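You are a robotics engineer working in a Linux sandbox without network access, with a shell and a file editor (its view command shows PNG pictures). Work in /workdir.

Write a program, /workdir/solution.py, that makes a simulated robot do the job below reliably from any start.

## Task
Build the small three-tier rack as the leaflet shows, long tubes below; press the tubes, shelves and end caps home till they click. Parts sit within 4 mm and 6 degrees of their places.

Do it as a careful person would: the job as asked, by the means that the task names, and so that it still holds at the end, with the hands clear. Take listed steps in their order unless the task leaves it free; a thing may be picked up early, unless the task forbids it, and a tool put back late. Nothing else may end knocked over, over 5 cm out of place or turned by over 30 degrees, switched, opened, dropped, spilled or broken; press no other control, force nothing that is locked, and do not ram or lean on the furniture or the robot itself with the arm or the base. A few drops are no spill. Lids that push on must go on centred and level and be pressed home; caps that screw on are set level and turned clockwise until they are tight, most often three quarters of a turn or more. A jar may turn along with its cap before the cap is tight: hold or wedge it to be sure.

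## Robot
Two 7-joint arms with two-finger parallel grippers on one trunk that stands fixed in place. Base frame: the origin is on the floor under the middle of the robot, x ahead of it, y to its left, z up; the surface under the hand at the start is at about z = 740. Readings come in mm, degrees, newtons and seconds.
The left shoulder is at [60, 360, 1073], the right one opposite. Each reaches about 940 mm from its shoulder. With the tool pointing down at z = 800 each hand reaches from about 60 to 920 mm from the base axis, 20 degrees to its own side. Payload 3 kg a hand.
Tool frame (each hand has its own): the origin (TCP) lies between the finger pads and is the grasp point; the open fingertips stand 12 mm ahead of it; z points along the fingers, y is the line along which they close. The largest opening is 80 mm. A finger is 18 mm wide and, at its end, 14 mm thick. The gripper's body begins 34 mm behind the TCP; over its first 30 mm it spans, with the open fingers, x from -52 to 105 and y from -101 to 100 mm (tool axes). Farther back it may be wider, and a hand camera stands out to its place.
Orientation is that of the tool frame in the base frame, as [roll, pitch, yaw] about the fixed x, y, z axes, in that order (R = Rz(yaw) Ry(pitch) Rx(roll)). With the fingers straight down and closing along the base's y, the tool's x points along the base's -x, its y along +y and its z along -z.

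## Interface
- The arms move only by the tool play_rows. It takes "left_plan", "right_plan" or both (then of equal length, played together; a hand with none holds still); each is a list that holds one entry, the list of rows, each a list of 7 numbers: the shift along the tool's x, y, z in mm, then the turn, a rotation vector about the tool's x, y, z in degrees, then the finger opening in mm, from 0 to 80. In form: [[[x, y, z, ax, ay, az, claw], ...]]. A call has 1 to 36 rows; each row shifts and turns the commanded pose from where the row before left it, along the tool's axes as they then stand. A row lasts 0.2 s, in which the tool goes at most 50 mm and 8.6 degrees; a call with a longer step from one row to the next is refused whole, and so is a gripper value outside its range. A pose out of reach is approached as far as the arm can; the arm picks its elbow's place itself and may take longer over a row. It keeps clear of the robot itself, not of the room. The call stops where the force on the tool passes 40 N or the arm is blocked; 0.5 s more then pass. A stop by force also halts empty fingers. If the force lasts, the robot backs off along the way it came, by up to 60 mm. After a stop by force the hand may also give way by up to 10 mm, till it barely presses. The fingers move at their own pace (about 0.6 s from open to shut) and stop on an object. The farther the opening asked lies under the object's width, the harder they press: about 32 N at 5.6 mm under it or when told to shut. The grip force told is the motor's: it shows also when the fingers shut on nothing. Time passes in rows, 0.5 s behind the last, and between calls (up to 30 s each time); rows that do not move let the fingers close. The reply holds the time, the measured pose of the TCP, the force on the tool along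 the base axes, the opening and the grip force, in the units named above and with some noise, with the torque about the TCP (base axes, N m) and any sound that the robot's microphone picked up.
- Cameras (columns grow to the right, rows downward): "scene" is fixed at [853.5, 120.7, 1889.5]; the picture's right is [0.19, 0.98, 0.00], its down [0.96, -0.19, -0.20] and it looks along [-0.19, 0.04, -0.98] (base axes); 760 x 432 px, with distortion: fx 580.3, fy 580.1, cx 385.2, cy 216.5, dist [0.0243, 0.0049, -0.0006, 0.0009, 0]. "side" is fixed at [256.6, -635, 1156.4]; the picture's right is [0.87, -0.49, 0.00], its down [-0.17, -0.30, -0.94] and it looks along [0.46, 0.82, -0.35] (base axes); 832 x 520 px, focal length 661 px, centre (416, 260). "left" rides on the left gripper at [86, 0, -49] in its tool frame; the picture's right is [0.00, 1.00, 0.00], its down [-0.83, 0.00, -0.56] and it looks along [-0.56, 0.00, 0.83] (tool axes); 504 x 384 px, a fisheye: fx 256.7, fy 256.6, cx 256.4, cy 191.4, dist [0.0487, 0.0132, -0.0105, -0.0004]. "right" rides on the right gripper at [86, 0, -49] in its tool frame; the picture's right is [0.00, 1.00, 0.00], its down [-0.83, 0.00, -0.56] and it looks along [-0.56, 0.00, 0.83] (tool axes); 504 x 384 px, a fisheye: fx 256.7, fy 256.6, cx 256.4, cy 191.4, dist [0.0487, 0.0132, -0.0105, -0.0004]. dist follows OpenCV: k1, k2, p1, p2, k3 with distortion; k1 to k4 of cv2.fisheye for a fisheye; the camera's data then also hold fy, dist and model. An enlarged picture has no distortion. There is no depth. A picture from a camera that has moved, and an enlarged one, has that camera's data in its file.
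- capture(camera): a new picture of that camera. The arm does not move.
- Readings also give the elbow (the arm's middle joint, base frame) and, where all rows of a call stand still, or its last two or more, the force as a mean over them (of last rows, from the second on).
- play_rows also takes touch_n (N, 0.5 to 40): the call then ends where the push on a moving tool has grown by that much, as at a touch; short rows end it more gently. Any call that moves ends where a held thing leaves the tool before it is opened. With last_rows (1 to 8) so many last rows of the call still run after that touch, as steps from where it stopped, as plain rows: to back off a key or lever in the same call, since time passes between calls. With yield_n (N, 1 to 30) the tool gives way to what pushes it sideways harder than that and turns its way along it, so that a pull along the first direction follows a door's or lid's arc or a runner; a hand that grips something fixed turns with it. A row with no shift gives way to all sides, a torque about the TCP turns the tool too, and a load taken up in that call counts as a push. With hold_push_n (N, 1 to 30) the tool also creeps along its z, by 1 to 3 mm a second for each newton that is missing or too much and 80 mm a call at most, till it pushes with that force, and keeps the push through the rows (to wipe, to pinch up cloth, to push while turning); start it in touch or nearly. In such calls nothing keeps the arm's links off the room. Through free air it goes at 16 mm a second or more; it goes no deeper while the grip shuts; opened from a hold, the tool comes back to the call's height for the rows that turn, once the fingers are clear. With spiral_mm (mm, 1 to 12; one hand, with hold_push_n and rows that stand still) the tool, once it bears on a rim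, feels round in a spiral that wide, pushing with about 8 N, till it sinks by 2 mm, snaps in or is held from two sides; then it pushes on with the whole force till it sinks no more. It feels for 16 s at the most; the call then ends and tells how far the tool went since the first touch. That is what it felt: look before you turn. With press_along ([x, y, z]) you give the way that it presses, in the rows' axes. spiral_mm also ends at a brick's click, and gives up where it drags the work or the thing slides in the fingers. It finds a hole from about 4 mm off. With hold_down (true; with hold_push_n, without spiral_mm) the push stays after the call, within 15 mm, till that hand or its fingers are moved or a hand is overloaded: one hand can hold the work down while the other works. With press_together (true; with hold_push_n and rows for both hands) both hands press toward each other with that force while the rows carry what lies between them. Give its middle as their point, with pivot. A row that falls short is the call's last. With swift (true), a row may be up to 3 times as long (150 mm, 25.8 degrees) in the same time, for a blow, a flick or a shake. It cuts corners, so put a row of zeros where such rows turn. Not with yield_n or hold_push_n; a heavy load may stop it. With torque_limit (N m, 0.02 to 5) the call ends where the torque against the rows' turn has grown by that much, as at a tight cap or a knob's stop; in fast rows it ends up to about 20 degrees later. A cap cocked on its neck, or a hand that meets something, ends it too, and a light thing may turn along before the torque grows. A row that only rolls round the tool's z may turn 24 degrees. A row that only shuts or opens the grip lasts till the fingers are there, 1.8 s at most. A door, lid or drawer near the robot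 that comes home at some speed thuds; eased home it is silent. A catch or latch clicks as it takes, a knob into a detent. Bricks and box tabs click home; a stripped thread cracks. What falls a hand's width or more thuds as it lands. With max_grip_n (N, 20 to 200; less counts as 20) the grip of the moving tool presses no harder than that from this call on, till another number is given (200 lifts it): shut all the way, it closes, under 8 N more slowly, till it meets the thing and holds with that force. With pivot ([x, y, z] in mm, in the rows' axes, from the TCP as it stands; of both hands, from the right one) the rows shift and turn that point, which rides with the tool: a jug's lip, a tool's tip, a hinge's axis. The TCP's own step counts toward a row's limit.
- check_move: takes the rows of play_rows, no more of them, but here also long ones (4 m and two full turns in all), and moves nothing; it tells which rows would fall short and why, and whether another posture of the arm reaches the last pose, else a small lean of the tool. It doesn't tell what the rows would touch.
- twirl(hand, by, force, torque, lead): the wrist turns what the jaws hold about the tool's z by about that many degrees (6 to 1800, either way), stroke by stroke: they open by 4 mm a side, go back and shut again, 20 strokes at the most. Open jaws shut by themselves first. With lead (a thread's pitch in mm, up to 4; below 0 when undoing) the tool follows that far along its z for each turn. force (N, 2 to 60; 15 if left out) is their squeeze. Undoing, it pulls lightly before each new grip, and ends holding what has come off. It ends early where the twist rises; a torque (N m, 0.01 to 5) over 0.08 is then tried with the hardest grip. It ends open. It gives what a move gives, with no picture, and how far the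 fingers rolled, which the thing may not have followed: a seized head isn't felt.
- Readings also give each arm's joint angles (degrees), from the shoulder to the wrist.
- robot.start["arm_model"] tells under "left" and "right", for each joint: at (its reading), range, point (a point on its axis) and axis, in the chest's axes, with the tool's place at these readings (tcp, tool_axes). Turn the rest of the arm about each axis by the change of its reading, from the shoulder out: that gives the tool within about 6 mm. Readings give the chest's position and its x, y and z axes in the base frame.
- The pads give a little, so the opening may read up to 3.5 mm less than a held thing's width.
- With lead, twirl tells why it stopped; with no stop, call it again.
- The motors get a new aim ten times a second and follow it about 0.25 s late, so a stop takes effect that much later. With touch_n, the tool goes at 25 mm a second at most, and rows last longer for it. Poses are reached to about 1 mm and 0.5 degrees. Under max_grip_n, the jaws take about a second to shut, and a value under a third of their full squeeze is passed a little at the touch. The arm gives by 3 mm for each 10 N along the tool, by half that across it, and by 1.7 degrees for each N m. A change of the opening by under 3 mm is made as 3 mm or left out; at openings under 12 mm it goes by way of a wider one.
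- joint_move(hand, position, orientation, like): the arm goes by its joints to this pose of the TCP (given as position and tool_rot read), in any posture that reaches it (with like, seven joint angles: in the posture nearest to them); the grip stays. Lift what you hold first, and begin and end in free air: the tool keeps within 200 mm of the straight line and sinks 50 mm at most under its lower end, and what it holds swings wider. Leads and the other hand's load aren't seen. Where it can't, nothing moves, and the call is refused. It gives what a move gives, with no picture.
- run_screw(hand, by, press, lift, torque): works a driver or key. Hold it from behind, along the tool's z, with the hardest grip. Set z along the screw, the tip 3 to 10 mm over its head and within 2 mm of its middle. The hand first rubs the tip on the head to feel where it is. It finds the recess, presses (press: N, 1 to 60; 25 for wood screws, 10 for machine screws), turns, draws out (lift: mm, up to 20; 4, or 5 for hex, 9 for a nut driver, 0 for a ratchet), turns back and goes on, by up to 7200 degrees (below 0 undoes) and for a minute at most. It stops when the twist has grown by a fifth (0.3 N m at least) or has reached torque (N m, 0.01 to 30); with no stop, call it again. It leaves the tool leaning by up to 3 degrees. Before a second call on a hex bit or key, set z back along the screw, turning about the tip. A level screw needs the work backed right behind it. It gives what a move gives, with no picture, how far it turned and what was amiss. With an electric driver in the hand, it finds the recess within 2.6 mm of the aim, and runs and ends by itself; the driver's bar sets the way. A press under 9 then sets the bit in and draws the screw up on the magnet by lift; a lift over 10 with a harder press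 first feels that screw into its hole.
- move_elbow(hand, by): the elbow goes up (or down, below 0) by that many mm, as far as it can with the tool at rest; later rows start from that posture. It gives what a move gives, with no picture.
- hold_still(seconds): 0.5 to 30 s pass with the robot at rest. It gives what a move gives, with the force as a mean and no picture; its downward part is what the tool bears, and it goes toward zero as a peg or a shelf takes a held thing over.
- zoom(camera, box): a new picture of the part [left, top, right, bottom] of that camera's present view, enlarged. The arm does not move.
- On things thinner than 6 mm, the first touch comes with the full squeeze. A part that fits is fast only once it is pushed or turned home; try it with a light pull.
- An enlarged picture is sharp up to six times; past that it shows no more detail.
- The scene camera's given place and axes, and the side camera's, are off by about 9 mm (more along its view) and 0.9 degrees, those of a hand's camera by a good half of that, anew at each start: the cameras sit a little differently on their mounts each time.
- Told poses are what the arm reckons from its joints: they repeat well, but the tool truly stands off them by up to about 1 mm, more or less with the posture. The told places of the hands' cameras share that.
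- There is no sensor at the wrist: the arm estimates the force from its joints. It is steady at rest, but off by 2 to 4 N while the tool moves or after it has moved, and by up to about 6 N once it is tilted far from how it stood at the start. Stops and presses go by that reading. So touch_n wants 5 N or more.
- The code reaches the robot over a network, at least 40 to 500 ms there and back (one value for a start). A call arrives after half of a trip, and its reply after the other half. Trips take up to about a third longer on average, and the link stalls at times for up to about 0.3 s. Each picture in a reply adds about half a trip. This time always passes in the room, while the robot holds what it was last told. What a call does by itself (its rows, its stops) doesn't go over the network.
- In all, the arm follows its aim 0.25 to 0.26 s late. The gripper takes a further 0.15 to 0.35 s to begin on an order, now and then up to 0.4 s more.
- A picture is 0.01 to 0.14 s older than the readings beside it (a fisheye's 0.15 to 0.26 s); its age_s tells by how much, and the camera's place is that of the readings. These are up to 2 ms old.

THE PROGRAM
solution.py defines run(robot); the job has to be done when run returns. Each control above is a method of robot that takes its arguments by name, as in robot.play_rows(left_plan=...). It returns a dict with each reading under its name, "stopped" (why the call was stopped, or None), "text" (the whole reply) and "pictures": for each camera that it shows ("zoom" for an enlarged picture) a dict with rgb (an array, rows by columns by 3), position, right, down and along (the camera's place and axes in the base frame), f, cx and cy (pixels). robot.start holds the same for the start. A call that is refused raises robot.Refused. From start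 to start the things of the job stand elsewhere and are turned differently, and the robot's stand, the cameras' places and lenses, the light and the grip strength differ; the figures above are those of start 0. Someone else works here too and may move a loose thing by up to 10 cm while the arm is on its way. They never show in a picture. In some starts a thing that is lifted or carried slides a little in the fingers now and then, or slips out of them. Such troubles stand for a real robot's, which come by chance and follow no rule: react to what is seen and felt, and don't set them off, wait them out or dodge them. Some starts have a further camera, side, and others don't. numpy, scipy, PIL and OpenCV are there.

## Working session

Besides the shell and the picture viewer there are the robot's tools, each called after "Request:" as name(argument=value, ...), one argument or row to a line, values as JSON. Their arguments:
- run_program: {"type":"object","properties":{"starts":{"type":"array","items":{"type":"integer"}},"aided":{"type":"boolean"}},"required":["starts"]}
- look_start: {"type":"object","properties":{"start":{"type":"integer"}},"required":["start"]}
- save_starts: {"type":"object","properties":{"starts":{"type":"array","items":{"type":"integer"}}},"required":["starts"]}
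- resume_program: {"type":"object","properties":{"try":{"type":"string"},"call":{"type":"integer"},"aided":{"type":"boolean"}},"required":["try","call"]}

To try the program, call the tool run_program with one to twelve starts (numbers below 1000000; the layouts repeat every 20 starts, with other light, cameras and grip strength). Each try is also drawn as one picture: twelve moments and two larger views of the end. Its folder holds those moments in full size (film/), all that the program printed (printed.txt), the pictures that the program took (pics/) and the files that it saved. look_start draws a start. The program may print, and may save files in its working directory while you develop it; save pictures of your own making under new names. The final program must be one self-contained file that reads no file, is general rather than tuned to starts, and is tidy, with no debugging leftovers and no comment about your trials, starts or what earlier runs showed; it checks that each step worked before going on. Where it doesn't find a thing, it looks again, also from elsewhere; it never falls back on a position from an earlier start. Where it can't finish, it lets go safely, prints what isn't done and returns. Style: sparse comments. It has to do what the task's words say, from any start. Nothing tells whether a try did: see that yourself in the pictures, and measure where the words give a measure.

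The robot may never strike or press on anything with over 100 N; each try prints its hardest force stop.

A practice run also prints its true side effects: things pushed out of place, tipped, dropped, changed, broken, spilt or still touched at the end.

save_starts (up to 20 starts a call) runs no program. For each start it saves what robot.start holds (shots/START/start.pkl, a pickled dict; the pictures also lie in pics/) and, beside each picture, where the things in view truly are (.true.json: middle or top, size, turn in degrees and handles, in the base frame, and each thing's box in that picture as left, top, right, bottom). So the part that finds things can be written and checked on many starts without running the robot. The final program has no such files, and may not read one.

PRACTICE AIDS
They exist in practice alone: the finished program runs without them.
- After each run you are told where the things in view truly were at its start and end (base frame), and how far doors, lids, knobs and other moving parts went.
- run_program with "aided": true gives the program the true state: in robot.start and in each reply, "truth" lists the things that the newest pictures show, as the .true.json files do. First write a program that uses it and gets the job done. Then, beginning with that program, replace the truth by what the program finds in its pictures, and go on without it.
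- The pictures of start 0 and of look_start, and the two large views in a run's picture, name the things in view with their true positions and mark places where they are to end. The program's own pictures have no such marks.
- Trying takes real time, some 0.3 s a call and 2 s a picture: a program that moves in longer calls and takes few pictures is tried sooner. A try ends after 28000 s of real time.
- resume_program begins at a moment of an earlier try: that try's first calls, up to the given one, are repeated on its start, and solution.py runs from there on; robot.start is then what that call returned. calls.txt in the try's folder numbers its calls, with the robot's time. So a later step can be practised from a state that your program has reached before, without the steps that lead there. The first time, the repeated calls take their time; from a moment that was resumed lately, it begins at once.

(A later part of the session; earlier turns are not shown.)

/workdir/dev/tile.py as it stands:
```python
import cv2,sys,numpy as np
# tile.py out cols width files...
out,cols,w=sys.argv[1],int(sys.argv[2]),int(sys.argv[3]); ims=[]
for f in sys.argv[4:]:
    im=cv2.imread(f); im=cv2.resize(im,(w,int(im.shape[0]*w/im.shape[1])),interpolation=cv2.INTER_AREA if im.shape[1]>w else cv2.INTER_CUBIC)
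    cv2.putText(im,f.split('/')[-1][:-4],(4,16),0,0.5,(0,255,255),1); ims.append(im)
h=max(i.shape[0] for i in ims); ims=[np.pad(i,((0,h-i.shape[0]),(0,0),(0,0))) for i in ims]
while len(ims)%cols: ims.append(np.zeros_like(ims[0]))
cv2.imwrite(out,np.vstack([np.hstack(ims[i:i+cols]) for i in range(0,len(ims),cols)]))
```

View /tmp/t.png

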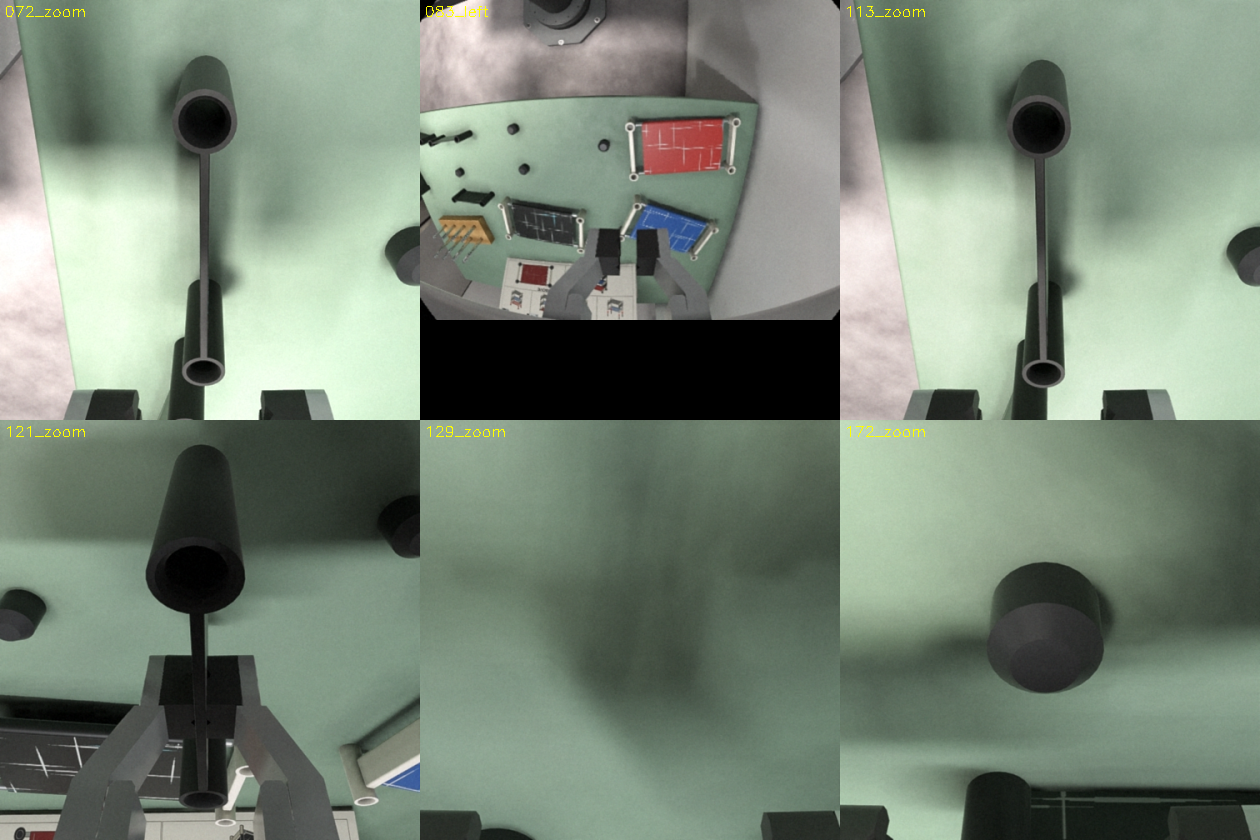

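Request:
run_program(
  starts=[210,215,217,199,229,233,208,222],
)

```text
start 210: the program ran to its end; ended at 898 s after 482 calls; force stops 0; side effects: none; picture: runs/054_start210/film.png
truly, at the start (base frame, mm): black rack shelf middle [703.0, 200.0, 759.0], turned 102.0 degrees; stiff side panel middle [523.0, -32.0, 766.0], turned -108.0 degrees; stiff side panel middle [591.0, -98.0, 766.0], turned -94.0 degrees; stiff side panel middle [530.0, 38.0, 766.0], turned 77.0 degrees; stiff side panel middle [530.0, -157.0, 766.0], turned 94.0 degrees; long rack tube middle [783.0, -48.0, 807.0], turned -103.0 degrees; long rack tube middle [773.0, -95.0, 807.0], turned -103.0 degrees; long rack tube middle [762.0, -141.0, 807.0], turned -103.0 degrees; long rack tube middle [751.0, -188.0, 807.0], turned -103.0 degrees; blue rack shelf middle [770.0, 510.0, 759.0], turned -94.0 degrees; short rack tube middle [736.0, -37.0, 790.0], turned -103.0 degrees; short rack tube middle [726.0, -84.0, 790.0], turned -103.0 degrees; short rack tube middle [715.0, -131.0, 790.0], turned -103.0 degrees; short rack tube middle [704.0, -177.0, 790.0], turned -103.0 degrees; red rack shelf middle [545.0, 500.0, 759.0], turned -97.0 degrees; end cap middle [580.0, 218.0, 750.0], turned -136.0 degrees
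truly, at the end (base frame, mm): black rack shelf middle [525.0, -32.0, 759.0], turned 90.0 degrees; stiff side panel middle [525.0, 73.0, 939.0], turned -90.0 degrees; stiff side panel middle [525.0, -136.0, 939.0], turned -89.0 degrees; stiff side panel middle [525.0, 73.0, 804.0], turned 90.0 degrees; stiff side panel middle [526.0, -137.0, 804.0], turned 90.0 degrees; long rack tube middle [474.0, -137.0, 827.0], turned -99.0 degrees; long rack tube middle [578.0, -137.0, 827.0], turned -121.0 degrees; long rack tube middle [577.0, 73.0, 827.0], turned -100.0 degrees; long rack tube middle [473.0, 73.0, 827.0], turned -79.0 degrees; blue rack shelf middle [525.0, -32.0, 894.0], turned -90.0 degrees; short rack tube middle [473.0, 73.0, 944.0], turned -80.0 degrees; short rack tube middle [577.0, 74.0, 944.0], turned -101.0 degrees; short rack tube middle [578.0, -136.0, 944.0], turned -151.0 degrees; short rack tube middle [474.0, -137.0, 944.0], turned -90.0 degrees; red rack shelf middle [525.0, -32.0, 994.0], turned -90.0 degrees; end cap middle [578.0, -136.0, 1018.0], turned -155.0 degrees
Trouble: the fingers met something over the end cap
The rack is built.

start 215: the program ran to its end; ended at 909 s after 483 calls; force stops 0; side effects: none; picture: runs/054_start215/film.png
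truly, at the start (base frame, mm): black rack shelf middle [526.0, 177.0, 759.0], turned 100.0 degrees; stiff side panel middle [329.0, -155.0, 766.0], turned -180.0 degrees; stiff side panel middle [407.0, -19.0, 766.0], turned 126.0 degrees; stiff side panel middle [448.0, -143.0, 766.0], turned 114.0 degrees; stiff side panel middle [511.0, -23.0, 766.0], turned -5.0 degrees; long rack tube middle [709.0, -143.0, 807.0], turned -111.0 degrees; long rack tube middle [692.0, -188.0, 807.0], turned -111.0 degrees; long rack tube middle [675.0, -232.0, 807.0], turned -111.0 degrees; long rack tube middle [658.0, -277.0, 807.0], turned -111.0 degrees; blue rack shelf middle [723.0, 464.0, 759.0], turned 89.0 degrees; short rack tube middle [665.0, -126.0, 790.0], turned -111.0 degrees; short rack tube middle [647.0, -170.0, 790.0], turned -111.0 degrees; short rack tube middle [630.0, -215.0, 790.0], turned -111.0 degrees; short rack tube middle [613.0, -260.0, 790.0], turned -111.0 degrees; red rack shelf middle [428.0, 462.0, 759.0], turned -92.0 degrees; end cap middle [394.0, 270.0, 750.0], turned -19.0 degrees
truly, at the end (base frame, mm): black rack shelf middle [502.0, 14.0, 759.0], turned 76.0 degrees; stiff side panel middle [527.0, 117.0, 939.0], turned -104.0 degrees; stiff side panel middle [477.0, -88.0, 939.0], turned 76.0 degrees; stiff side panel middle [477.0, -88.0, 804.0], turned 75.0 degrees; stiff side panel middle [527.0, 116.0, 804.0], turned 76.0 degrees; long rack tube middle [578.0, 104.0, 827.0], turned -85.0 degrees; long rack tube middle [477.0, 129.0, 827.0], turned -104.0 degrees; long rack tube middle [527.0, -100.0, 827.0], turned -104.0 degrees; long rack tube middle [427.0, -75.0, 827.0], turned -84.0 degrees; blue rack shelf middle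 [502.0, 14.0, 894.0], turned 76.0 degrees; short rack tube middle [527.0, -100.0, 944.0], turned -144.0 degrees; short rack tube middle [426.0, -75.0, 944.0], turned -93.0 degrees; short rack tube middle [578.0, 104.0, 944.0], turned -125.0 degrees; short rack tube middle [477.0, 129.0, 944.0], turned -84.0 degrees; red rack shelf middle [502.0, 14.0, 994.0], turned -104.0 degrees; end cap middle [578.0, 103.0, 1018.0], turned -23.0 degrees
Trouble: the side panel left the fingers
The rack is built.

start 217: the program ran to its end; ended at 1601 s after 808 calls; force stops 0; side effects: none; picture: runs/054_start217/film.png
truly, at the start (base frame, mm): black rack shelf middle [723.0, 158.0, 759.0], turned 177.0 degrees; stiff side panel middle [653.0, 30.0, 766.0], turned -111.0 degrees; stiff side panel middle [605.0, -303.0, 766.0], turned -95.0 degrees; stiff side panel middle [535.0, -132.0, 766.0], turned -178.0 degrees; stiff side panel middle [477.0, -228.0, 766.0], turned 172.0 degrees; long rack tube middle [714.0, -84.0, 807.0], turned -79.0 degrees; long rack tube middle [724.0, -131.0, 807.0], turned -79.0 degrees; long rack tube middle [733.0, -178.0, 807.0], turned -79.0 degrees; long rack tube middle [743.0, -225.0, 807.0], turned -79.0 degrees; blue rack shelf middle [758.0, 501.0, 759.0], turned 14.0 degrees; short rack tube middle [667.0, -93.0, 790.0], turned -79.0 degrees; short rack tube middle [677.0, -140.0, 790.0], turned -79.0 degrees; short rack tube middle [686.0, -187.0, 790.0], turned -79.0 degrees; short rack tube middle [695.0, -234.0, 790.0], turned -79.0 degrees; red rack shelf middle [517.0, 443.0, 759.0], turned -75.0 degrees; end cap middle [652.0, 341.0, 750.0], turned -13.0 degrees
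truly, at the end (base frame, mm): black rack shelf middle [544.0, 56.0, 759.0], turned -150.0 degrees; stiff side panel middle [754.0, 309.0, 766.0], turned -49.0 degrees; stiff side panel middle [636.0, 108.0, 804.0], turned 30.0 degrees; stiff side panel middle [535.0, -132.0, 766.0], turned -178.0 degrees; stiff side panel middle [453.0, 3.0, 804.0], turned -150.0 degrees; long rack tube middle [610.0, 153.0, 827.0], turned -101.0 degrees; long rack tube middle [661.0, 63.0, 827.0], turned -82.0 degrees; long rack tube middle [427.0, 49.0, 827.0], turned -92.0 degrees; long rack tube middle [479.0, -41.0, 827.0], turned -30.0 degrees; blue rack shelf middle [659.0, 249.0, 780.0], turned 13.0 degrees; short rack tube middle [668.0, -94.0, 790.0], turned -79.0 degrees; short rack tube middle [677.0, -141.0, 790.0], turned -79.0 degrees; short rack tube middle [687.0, -188.0, 790.0], turned -79.0 degrees; short rack tube middle [696.0, -235.0, 790.0], turned -79.0 degrees; red rack shelf middle [517.0, 443.0, 759.0], turned -75.0 degrees; end cap middle [652.0, 341.0, 750.0], turned -13.0 degrees
Trouble: the side panel left the fingers
Trouble: the blue shelf left the fingers
Not found yet: side panel, end cap
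Not found yet: side panel, end cap
Not found yet: side panel, end cap
Trouble: the fingers missed the blue shelf
Not found yet: side panel, end cap
Not found yet: side panel, end cap
Not found yet: side panel, end cap
Trouble: the fingers missed the blue shelf
Not found yet: side panel, end cap
Not found yet: side panel, end cap
Not found yet: side panel, end cap
Trouble: the fingers missed the blue shelf
Not found yet: side panel, end cap
Not found yet: side panel, end cap
Not found yet: side panel, end cap
Trouble: the fingers missed the blue shelf
Stopped: too many troubles. Not fitted: blue shelf, short tube, short tube, short tube, short tube, side panel, side panel, red shelf, end cap, end cap, end cap, end cap

start 199: the program ran to its end; ended at 1182 s after 546 calls; force stops 0; side effects: none; picture: runs/054_start199/film.png
truly, at the start (base frame, mm): black rack shelf middle [716.0, 186.0, 759.0], turned -6.0 degrees; stiff side panel middle [584.0, -64.0, 766.0], turned 61.0 degrees; stiff side panel middle [709.0, 53.0, 766.0], turned 77.0 degrees; stiff side panel middle [544.0, -148.0, 766.0], turned -111.0 degrees; stiff side panel middle [628.0, -274.0, 766.0], turned 83.0 degrees; long rack tube middle [830.0, -92.0, 807.0], turned -101.0 degrees; long rack tube middle [821.0, -139.0, 807.0], turned -101.0 degrees; long rack tube middle [812.0, -186.0, 807.0], turned -101.0 degrees; long rack tube middle [803.0, -233.0, 807.0], turned -101.0 degrees; blue rack shelf middle [786.0, 463.0, 759.0], turned 103.0 degrees; short rack tube middle [783.0, -83.0, 790.0], turned -101.0 degrees; short rack tube middle [774.0, -130.0, 790.0], turned -101.0 degrees; short rack tube middle [765.0, -177.0, 790.0], turned -101.0 degrees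; short rack tube middle [756.0, -224.0, 790.0], turned -101.0 degrees; red rack shelf middle [613.0, 437.0, 759.0], turned -85.0 degrees; end cap middle [525.0, 230.0, 750.0], turned 10.0 degrees
truly, at the end (base frame, mm): black rack shelf middle [547.0, 3.0, 759.0], turned 90.0 degrees; stiff side panel middle [548.0, 108.0, 939.0], turned 90.0 degrees; stiff side panel middle [548.0, 108.0, 804.0], turned 90.0 degrees; stiff side panel middle [546.0, -101.0, 939.0], turned -91.0 degrees; stiff side panel middle [546.0, -102.0, 804.0], turned 90.0 degrees; long rack tube middle [494.0, -102.0, 827.0], turned -90.0 degrees; long rack tube middle [598.0, -102.0, 827.0], turned -99.0 degrees; long rack tube middle [496.0, 108.0, 827.0], turned -80.0 degrees; long rack tube middle [600.0, 108.0, 827.0], turned -101.0 degrees; blue rack shelf middle [547.0, 3.0, 894.0], turned 90.0 degrees; short rack tube middle [598.0, -102.0, 944.0], turned -111.0 degrees; short rack tube middle [494.0, -101.0, 944.0], turned -103.0 degrees; short rack tube middle [600.0, 108.0, 944.0], turned -107.0 degrees; short rack tube middle [496.0, 109.0, 944.0], turned -79.0 degrees; red rack shelf middle [547.0, 3.0, 994.0], turned -91.0 degrees; end cap middle [600.0, 108.0, 1018.0], turned 50.0 degrees
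Trouble: the short tube left the fingers
Trouble: the end cap isn't where it was
The rack is built.

start 229: the program ran to its end; ended at 1016 s after 473 calls; force stops 0; side effects: none; picture: runs/054_start229/film.png
truly, at the start (base frame, mm): black rack shelf middle [718.0, 189.0, 759.0], turned 59.0 degrees; stiff side panel middle [667.0, -140.0, 766.0], turned 179.0 degrees; stiff side panel middle [527.0, -12.0, 766.0], turned -84.0 degrees; stiff side panel middle [530.0, -222.0, 766.0], turned -76.0 degrees; stiff side panel middle [556.0, -141.0, 766.0], turned -116.0 degrees; long rack tube middle [832.0, -36.0, 807.0], turned -113.0 degrees; long rack tube middle [814.0, -80.0, 807.0], turned -113.0 degrees; long rack tube middle [795.0, -124.0, 807.0], turned -113.0 degrees; long rack tube middle [777.0, -169.0, 807.0], turned -113.0 degrees; blue rack shelf middle [886.0, 531.0, 759.0], turned 179.0 degrees; short rack tube middle [788.0, -17.0, 790.0], turned -113.0 degrees; short rack tube middle [770.0, -62.0, 790.0], turned -113.0 degrees; short rack tube middle [751.0, -106.0, 790.0], turned -113.0 degrees; short rack tube middle [732.0, -150.0, 790.0], turned -113.0 degrees; red rack shelf middle [541.0, 520.0, 759.0], turned 85.0 degrees; end cap middle [707.0, 408.0, 750.0], turned -3.0 degrees
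truly, at the end (base frame, mm): black rack shelf middle [525.0, 37.0, 759.0], turned 90.0 degrees; stiff side panel middle [526.0, -69.0, 804.0], turned 90.0 degrees; stiff side panel middle [525.0, 142.0, 804.0], turned -90.0 degrees; stiff side panel middle [526.0, -68.0, 939.0], turned -90.0 degrees; stiff side panel middle [524.0, 142.0, 939.0], turned -90.0 degrees; long rack tube middle [473.0, -68.0, 827.0], turned -89.0 degrees; long rack tube middle [577.0, -68.0, 827.0], turned -110.0 degrees; long rack tube middle [473.0, 142.0, 827.0], turned -79.0 degrees; long rack tube middle [577.0, 142.0, 827.0], turned -100.0 degrees; blue rack shelf middle [525.0, 37.0, 894.0], turned 90.0 degrees; short rack tube middle [473.0, -68.0, 944.0], turned -120.0 degrees; short rack tube middle [577.0, -68.0, 944.0], turned -111.0 degrees; short rack tube middle [577.0, 142.0, 944.0], turned -120.0 degrees; short rack tube middle [473.0, 142.0, 944.0], turned -80.0 degrees; red rack shelf middle [525.0, 37.0, 994.0], turned 90.0 degrees; end cap middle [577.0, 142.0, 1018.0], turned -24.0 degrees
Trouble: the end cap left the fingers
The rack is built.

start 233: the program ran to its end; ended at 1914 s after 912 calls; force stops 0; side effects: none; picture: runs/054_start233/film.png
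truly, at the start (base frame, mm): black rack shelf middle [666.0, 203.0, 759.0], turned -100.0 degrees; stiff side panel middle [519.0, 10.0, 766.0], turned 179.0 degrees; stiff side panel middle [420.0, -131.0, 766.0], turned 153.0 degrees; stiff side panel middle [533.0, -92.0, 766.0], turned 85.0 degrees; stiff side panel middle [432.0, -279.0, 766.0], turned 65.0 degrees; long rack tube middle [707.0, -82.0, 807.0], turned -88.0 degrees; long rack tube middle [709.0, -130.0, 807.0], turned -88.0 degrees; long rack tube middle [711.0, -178.0, 807.0], turned -88.0 degrees; long rack tube middle [712.0, -226.0, 807.0], turned -88.0 degrees; blue rack shelf middle [735.0, 476.0, 759.0], turned 161.0 degrees; short rack tube middle [659.0, -84.0, 790.0], turned -88.0 degrees; short rack tube middle [661.0, -132.0, 790.0], turned -88.0 degrees; short rack tube middle [663.0, -180.0, 790.0], turned -88.0 degrees; short rack tube middle [664.0, -228.0, 790.0], turned -88.0 degrees; red rack shelf middle [456.0, 476.0, 759.0], turned -102.0 degrees; end cap middle [532.0, 171.0, 750.0], turned -34.0 degrees
truly, at the end (base frame, mm): black rack shelf middle [489.0, -53.0, 759.0], turned -90.0 degrees; stiff side panel middle [634.0, 381.0, 766.0], turned -105.0 degrees; stiff side panel middle [472.0, 273.0, 766.0], turned -90.0 degrees; stiff side panel middle [724.0, -323.0, 766.0], turned 90.0 degrees; stiff side panel middle [432.0, -279.0, 766.0], turned 65.0 degrees; long rack tube middle [467.0, 56.0, 793.0], turned -80.0 degrees; long rack tube middle [541.0, 52.0, 827.0], turned -101.0 degrees; long rack tube middle [711.0, -178.0, 807.0], turned -88.0 degrees; long rack tube middle [712.0, -226.0, 807.0], turned -88.0 degrees; blue rack shelf middle [735.0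, 476.0, 759.0], turned 161.0 degrees; short rack tube middle [660.0, -83.0, 790.0], turned -88.0 degrees; short rack tube middle [661.0, -131.0, 790.0], turned -88.0 degrees; short rack tube middle [663.0, -179.0, 790.0], turned -88.0 degrees; short rack tube middle [664.0, -227.0, 790.0], turned -88.0 degrees; red rack shelf middle [456.0, 476.0, 759.0], turned -102.0 degrees; end cap middle [532.0, 171.0, 750.0], turned -34.0 degrees
Trouble: the black shelf isn't where it was
Trouble: the long tube left the fingers
Not found yet: long tube
Not found yet: long tube
Not found yet: long tube
Trouble: the fingers missed the long tube
Not found yet: long tube
Not found yet: long tube
Not found yet: long tube
Trouble: the fingers missed the long tube
Not found yet: long tube
Not found yet: long tube
Not found yet: long tube
Trouble: the fingers missed the long tube
Not found yet: long tube
Not found yet: long tube
Not found yet: long tube
Trouble: the fingers missed the long tube
Stopped: too many troubles. Not fitted: long tube, long tube, long tube, side panel, side panel, blue shelf, short tube, short tube, short tube, short tube, side panel, side panel, red shelf, end cap, end cap, end cap, end cap

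start 208: the program ran to its end; ended at 924 s after 449 calls; force stops 1, the hardest at 40 N; side effects: none; picture: runs/054_start208/film.png
truly, at the start (base frame, mm): black rack shelf middle [760.0, 138.0, 759.0], turned -97.0 degrees; stiff side panel middle [504.0, -229.0, 766.0], turned -13.0 degrees; stiff side panel middle [633.0, -305.0, 766.0], turned 109.0 degrees; stiff side panel middle [682.0, -61.0, 766.0], turned 179.0 degrees; stiff side panel middle [518.0, -84.0, 766.0], turned -176.0 degrees; long rack tube middle [835.0, -92.0, 807.0], turned -82.0 degrees; long rack tube middle [842.0, -140.0, 807.0], turned -82.0 degrees; long rack tube middle [848.0, -187.0, 807.0], turned -82.0 degrees; long rack tube middle [855.0, -235.0, 807.0], turned -82.0 degrees; blue rack shelf middle [763.0, 460.0, 759.0], turned -112.0 degrees; short rack tube middle [788.0, -99.0, 790.0], turned -82.0 degrees; short rack tube middle [794.0, -146.0, 790.0], turned -82.0 degrees; short rack tube middle [801.0, -194.0, 790.0], turned -82.0 degrees; short rack tube middle [807.0, -241.0, 790.0], turned -82.0 degrees; red rack shelf middle [543.0, 474.0, 759.0], turned -86.0 degrees; end cap middle [545.0, 311.0, 750.0], turned 164.0 degrees
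truly, at the end (base frame, mm): black rack shelf middle [562.0, -21.0, 759.0], turned -90.0 degrees; stiff side panel middle [562.0, -126.0, 804.0], turned -90.0 degrees; stiff side panel middle [561.0, -126.0, 939.0], turned 91.0 degrees; stiff side panel middle [562.0, 84.0, 804.0], turned -89.0 degrees; stiff side panel middle [562.0, 84.0, 939.0], turned -90.0 degrees; long rack tube middle [510.0, -126.0, 827.0], turned -80.0 degrees; long rack tube middle [614.0, -126.0, 827.0], turned -110.0 degrees; long rack tube middle [510.0, 84.0, 827.0], turned -91.0 degrees; long rack tube middle [614.0, 84.0, 827.0], turned -89.0 degrees; blue rack shelf middle [562.0, -21.0, 894.0], turned -90.0 degrees; short rack tube middle [510.0, -126.0, 944.0], turned -71.0 degrees; short rack tube middle [614.0, -126.0, 944.0], turned -121.0 degrees; short rack tube middle [509.0, 84.0, 944.0], turned -100.0 degrees; short rack tube middle [613.0, 84.0, 944.0], turned -100.0 degrees; red rack shelf middle [562.0, -21.0, 994.0], turned -90.0 degrees; end cap middle [509.0, 84.0, 1018.0], turned 164.0 degrees
Trouble: the left arm was stopped: stopped in row 1 (left hand): the force on the tool passed its limit at 40 N (the readings are from after the stop); the commanded pose is now the measured one
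The rack is built.

start 222: the program ran to its end; ended at 937 s after 453 calls; force stops 0; side effects: none; picture: runs/054_start222/film.png
truly, at the start (base frame, mm): black rack shelf middle [681.0, 141.0, 759.0], turned 106.0 degrees; stiff side panel middle [505.0, -24.0, 766.0], turned 73.0 degrees; stiff side panel middle [591.0, -80.0, 766.0], turned -179.0 degrees; stiff side panel middle [453.0, -177.0, 766.0], turned 2.0 degrees; stiff side panel middle [516.0, -174.0, 766.0], turned -161.0 degrees; long rack tube middle [695.0, -39.0, 807.0], turned -77.0 degrees; long rack tube middle [706.0, -86.0, 807.0], turned -77.0 degrees; long rack tube middle [717.0, -133.0, 807.0], turned -77.0 degrees; long rack tube middle [728.0, -180.0, 807.0], turned -77.0 degrees; blue rack shelf middle [657.0, 468.0, 759.0], turned 32.0 degrees; short rack tube middle [648.0, -50.0, 790.0], turned -77.0 degrees; short rack tube middle [659.0, -97.0, 790.0], turned -77.0 degrees; short rack tube middle [670.0, -144.0, 790.0], turned -77.0 degrees; short rack tube middle [681.0, -190.0, 790.0], turned -77.0 degrees; red rack shelf middle [441.0, 539.0, 759.0], turned -96.0 degrees; end cap middle [470.0, 327.0, 750.0], turned 82.0 degrees
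truly, at the end (base frame, mm): black rack shelf middle [508.0, 77.0, 759.0], turned 46.0 degrees; stiff side panel middle [582.0, 153.0, 804.0], turned 46.0 degrees; stiff side panel middle [435.0, 2.0, 939.0], turned 46.0 degrees; stiff side panel middle [581.0, 154.0, 939.0], turned -134.0 degrees; stiff side panel middle [436.0, 2.0, 804.0], turned 45.0 degrees; long rack tube middle [619.0, 116.0, 827.0], turned -63.0 degrees; long rack tube middle [544.0, 189.0, 827.0], turned -63.0 degrees; long rack tube middle [473.0, -35.0, 827.0], turned -94.0 degrees; long rack tube middle [398.0, 38.0, 827.0], turned -14.0 degrees; blue rack shelf middle [508.0, 77.0, 894.0], turned 46.0 degrees; short rack tube middle [619.0, 116.0, 944.0], turned -24.0 degrees; short rack tube middle [544.0, 189.0, 944.0], turned -25.0 degrees; short rack tube middle [473.0, -35.0, 944.0], turned -106.0 degrees; short rack tube middle [398.0, 38.0, 944.0], turned -14.0 degrees; red rack shelf middle [508.0, 77.0, 994.0], turned -134.0 degrees; end cap middle [544.0, 189.0, 1018.0], turned 58.0 degrees
Trouble: the long tube isn't where it was
The rack is built.
```

View /workdir/runs/054_start217/film.png

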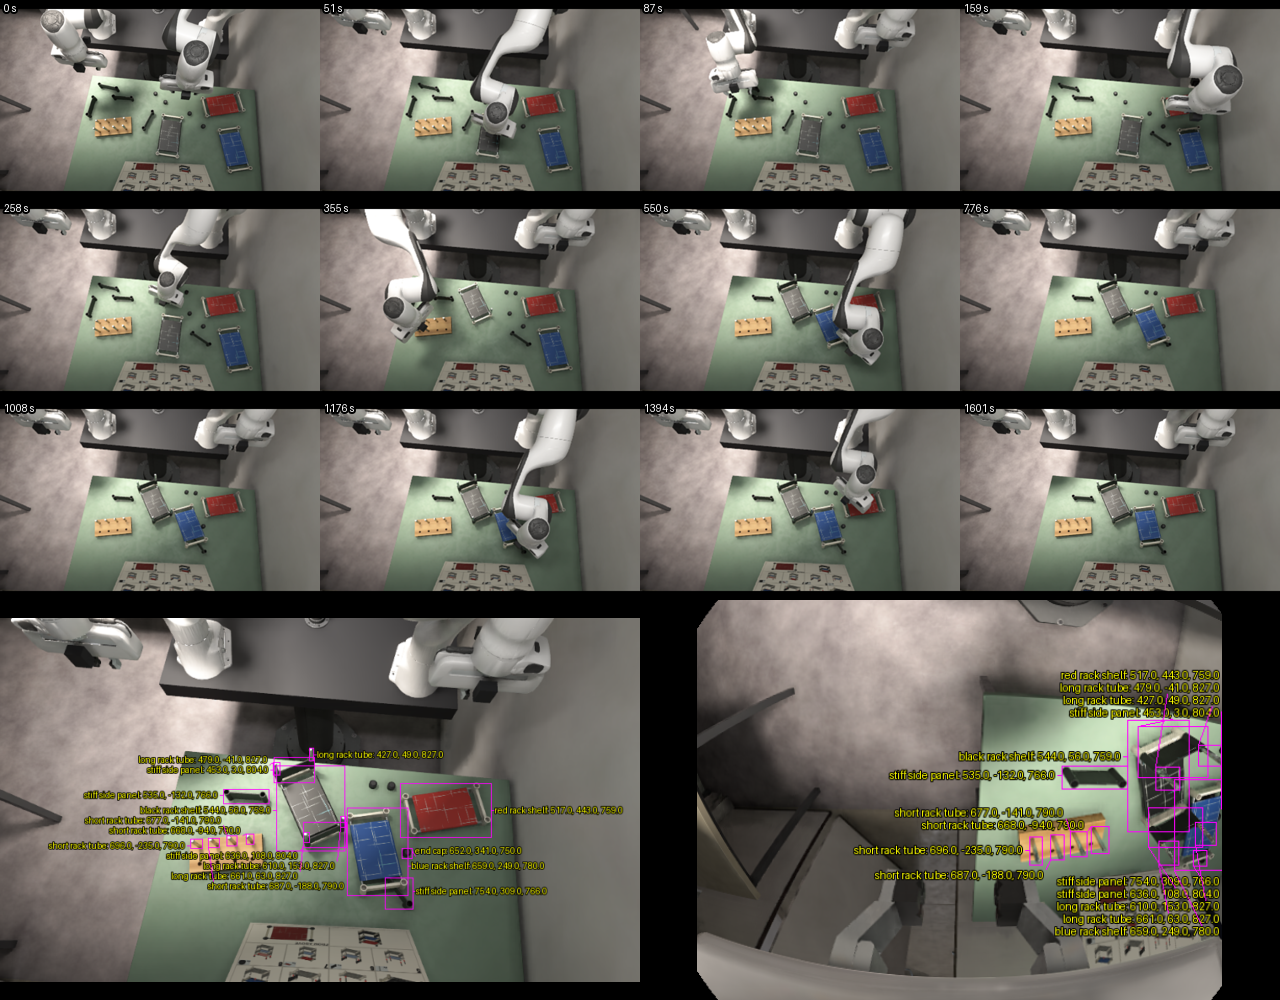

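View /workdir/runs/054_start233/film.png

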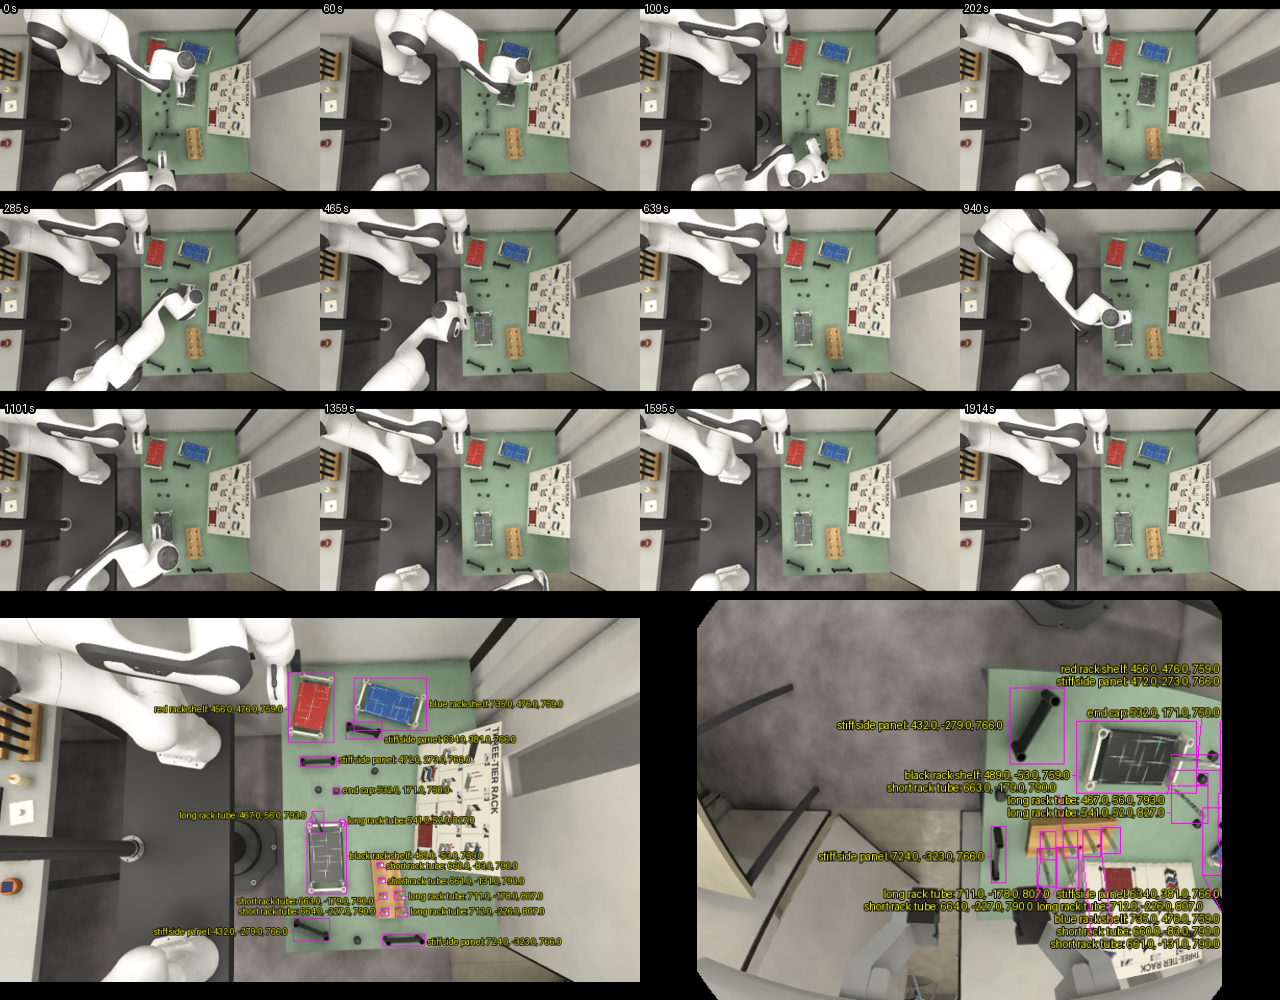

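```bash
cd /workdir; for s in 217 233; do ls runs/054_start$s/pics | grep png | sed 's/.png//; s/_zoom/z/; s/_left/L/; s/_right/R/' | tr '\n' ' ' | cut -c1-900; echo; done; OMP_NUM_THREADS=1 python3 dev/moved.py 054
```

```text
000L 000R 000_scene 000_side 004L 008L 011L 015L 020R 023R 027R 030R 036z 040z 044z 049z 054z 058z 062z 066z 071z 081z 089L 093L 096L 099L 104R 107R 112R 115R 120z 124z 129z 138z 145z 153z 162z 170z 179z 187z 194z 202z 210z 217z 225z 233z 240z 248z 252z 256z 265z 270z 275z 286L 289L 292L 296L 301R 304R 308R 311R 316z 319z 323z 326z 329z 332z 335z 339z 342z 345z 348z 351z 356z 359z 362z 366z 369L 372L 376L 379L 383R 386R 389R 393R 398z 401z 405L 408L 411L 415L 420R 423R 426R 430R 436z 445L 448L 451L 454L 458R 461R 465R 469R 474z 478z 481z 485z 488z 491z 495z 498z 501z 504z 508L 511L 514L 517L 522R 525R 528R 532R 537z 540z 543z 546z 549L 552L 555L 558L 564R 567R 570R 574R 579z 594L 597L 600L 603L 607R 610R 613R 617R 623z 627z 630z 633z 636z 639z 643z 646z 650z 653z 656L 659L 662L 665L 670R 673R 676R 680R 685z 688z 691L 694L 697L 700L 705R 708R 711R 714R 719z 729L 732L 735L 738L 742R 745R 7

000L 000R 000_scene 000_side 005L 008L 012L 016L 021R 025R 028R 032R 037z 041z 045z 050z 057z 061z 065z 069z 076z 086z 097z 105z 114z 123z 133z 141z 148z 154R 157R 161R 164R 169L 173L 176L 179L 183z 190z 199z 207z 216z 224z 232z 240z 244z 248z 253R 256R 261R 264R 268L 271L 274L 279L 284z 288z 291z 294z 299z 303z 309z 312z 318z 321z 327z 330z 334R 337R 340R 343R 348L 351L 354L 359L 362z 365z 372z 375z 380z 383z 387L 391L 395L 398L 402R 405R 408R 411R 416z 419z 432R 437R 440R 443R 447L 450L 453L 457L 463z 467z 470z 473z 478z 481z 486z 489z 492z 495z 501z 504z 507R 510R 514R 517R 521L 524L 527L 530L 534z 537z 542z 545z 550z 554z 558R 561R 564R 569R 574L 577L 580L 584L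 587z 590z 597z 600z 611R 614R 617R 620R 625L 628L 631L 636L 642z 645z 648z 651z 656z 659z 666z 669z 672z 675z 680z 683z 687L 690L 693L 696L 700R 704R 707R 710R 714z 717z 722z 726z 730R 734R 737R 740R 744L 747L 750L 754L 760z 7
```

```bash
cd /workdir && P=runs/054_start217/pics; Q=runs/054_start233/pics; python3 dev/tile.py /tmp/t.png 4 380 $P/289_left.png $P/292_left.png $P/296_left.png $P/436_zoom.png $Q/240_zoom.png $Q/244_zoom.png $Q/248_zoom.png $Q/284_zoom.png $Q/288_zoom.png $Q/291_zoom.png $Q/416_zoom.png $Q/419_zoom.png; grep -n "" runs/054_start217/calls.txt | awk -F: '$1>218 && $1<245 {printf "%s; ", $2}'; echo; grep -n "" runs/054_start233/calls.txt | awk -F: '$1>185 && $1<215 {printf "%s; ", $2}'
```

```text
219 432.1 s zoom; 220 436.7 s play_rows; 221 438.1 s joint_move; 222 439.3 s play_rows; 223 439.4 s zoom; 224 440.7 s play_rows; 225 442.7 s play_rows; 226 444.0 s play_rows; 227 445.2 s play_rows; 228 452.9 s play_rows; 229 454.4 s joint_move; 230 455.8 s play_rows; 231 455.9 s zoom; 232 463.4 s play_rows; 233 464.6 s play_rows; 234 467.4 s play_rows; 235 467.5 s zoom; 236 471.8 s play_rows; 237 475.6 s play_rows; 238 478.0 s joint_move; 239 479.2 s play_rows; 240 479.3 s zoom; 241 480.8 s play_rows; 242 483.0 s play_rows; 243 484.3 s play_rows; 244 485.5 s play_rows; 
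186 422.6 s play_rows; 187 424.1 s play_rows; 188 429.6 s play_rows; 189 431.0 s play_rows; 190 431.4 s zoom; 191 436.1 s play_rows; 192 438.8 s play_rows; 193 440.3 s play_rows; 194 441.9 s play_rows; 195 444.2 s play_rows; 196 445.7 s play_rows; 197 446.1 s zoom; 198 447.4 s play_rows; 199 450.3 s play_rows; 200 451.8 s play_rows; 201 453.3 s play_rows; 202 458.1 s play_rows; 203 459.8 s play_rows; 204 461.6 s play_rows; 205 462.0 s zoom; 206 464.9 s play_rows; 207 466.4 s play_rows; 208 466.7 s zoom; 209 469.9 s play_rows; 210 471.0 s joint_move; 211 472.5 s play_rows; 212 472.8 s zoom; 213 474.2 s play_rows; 214 475.8 s play_rows; 
```

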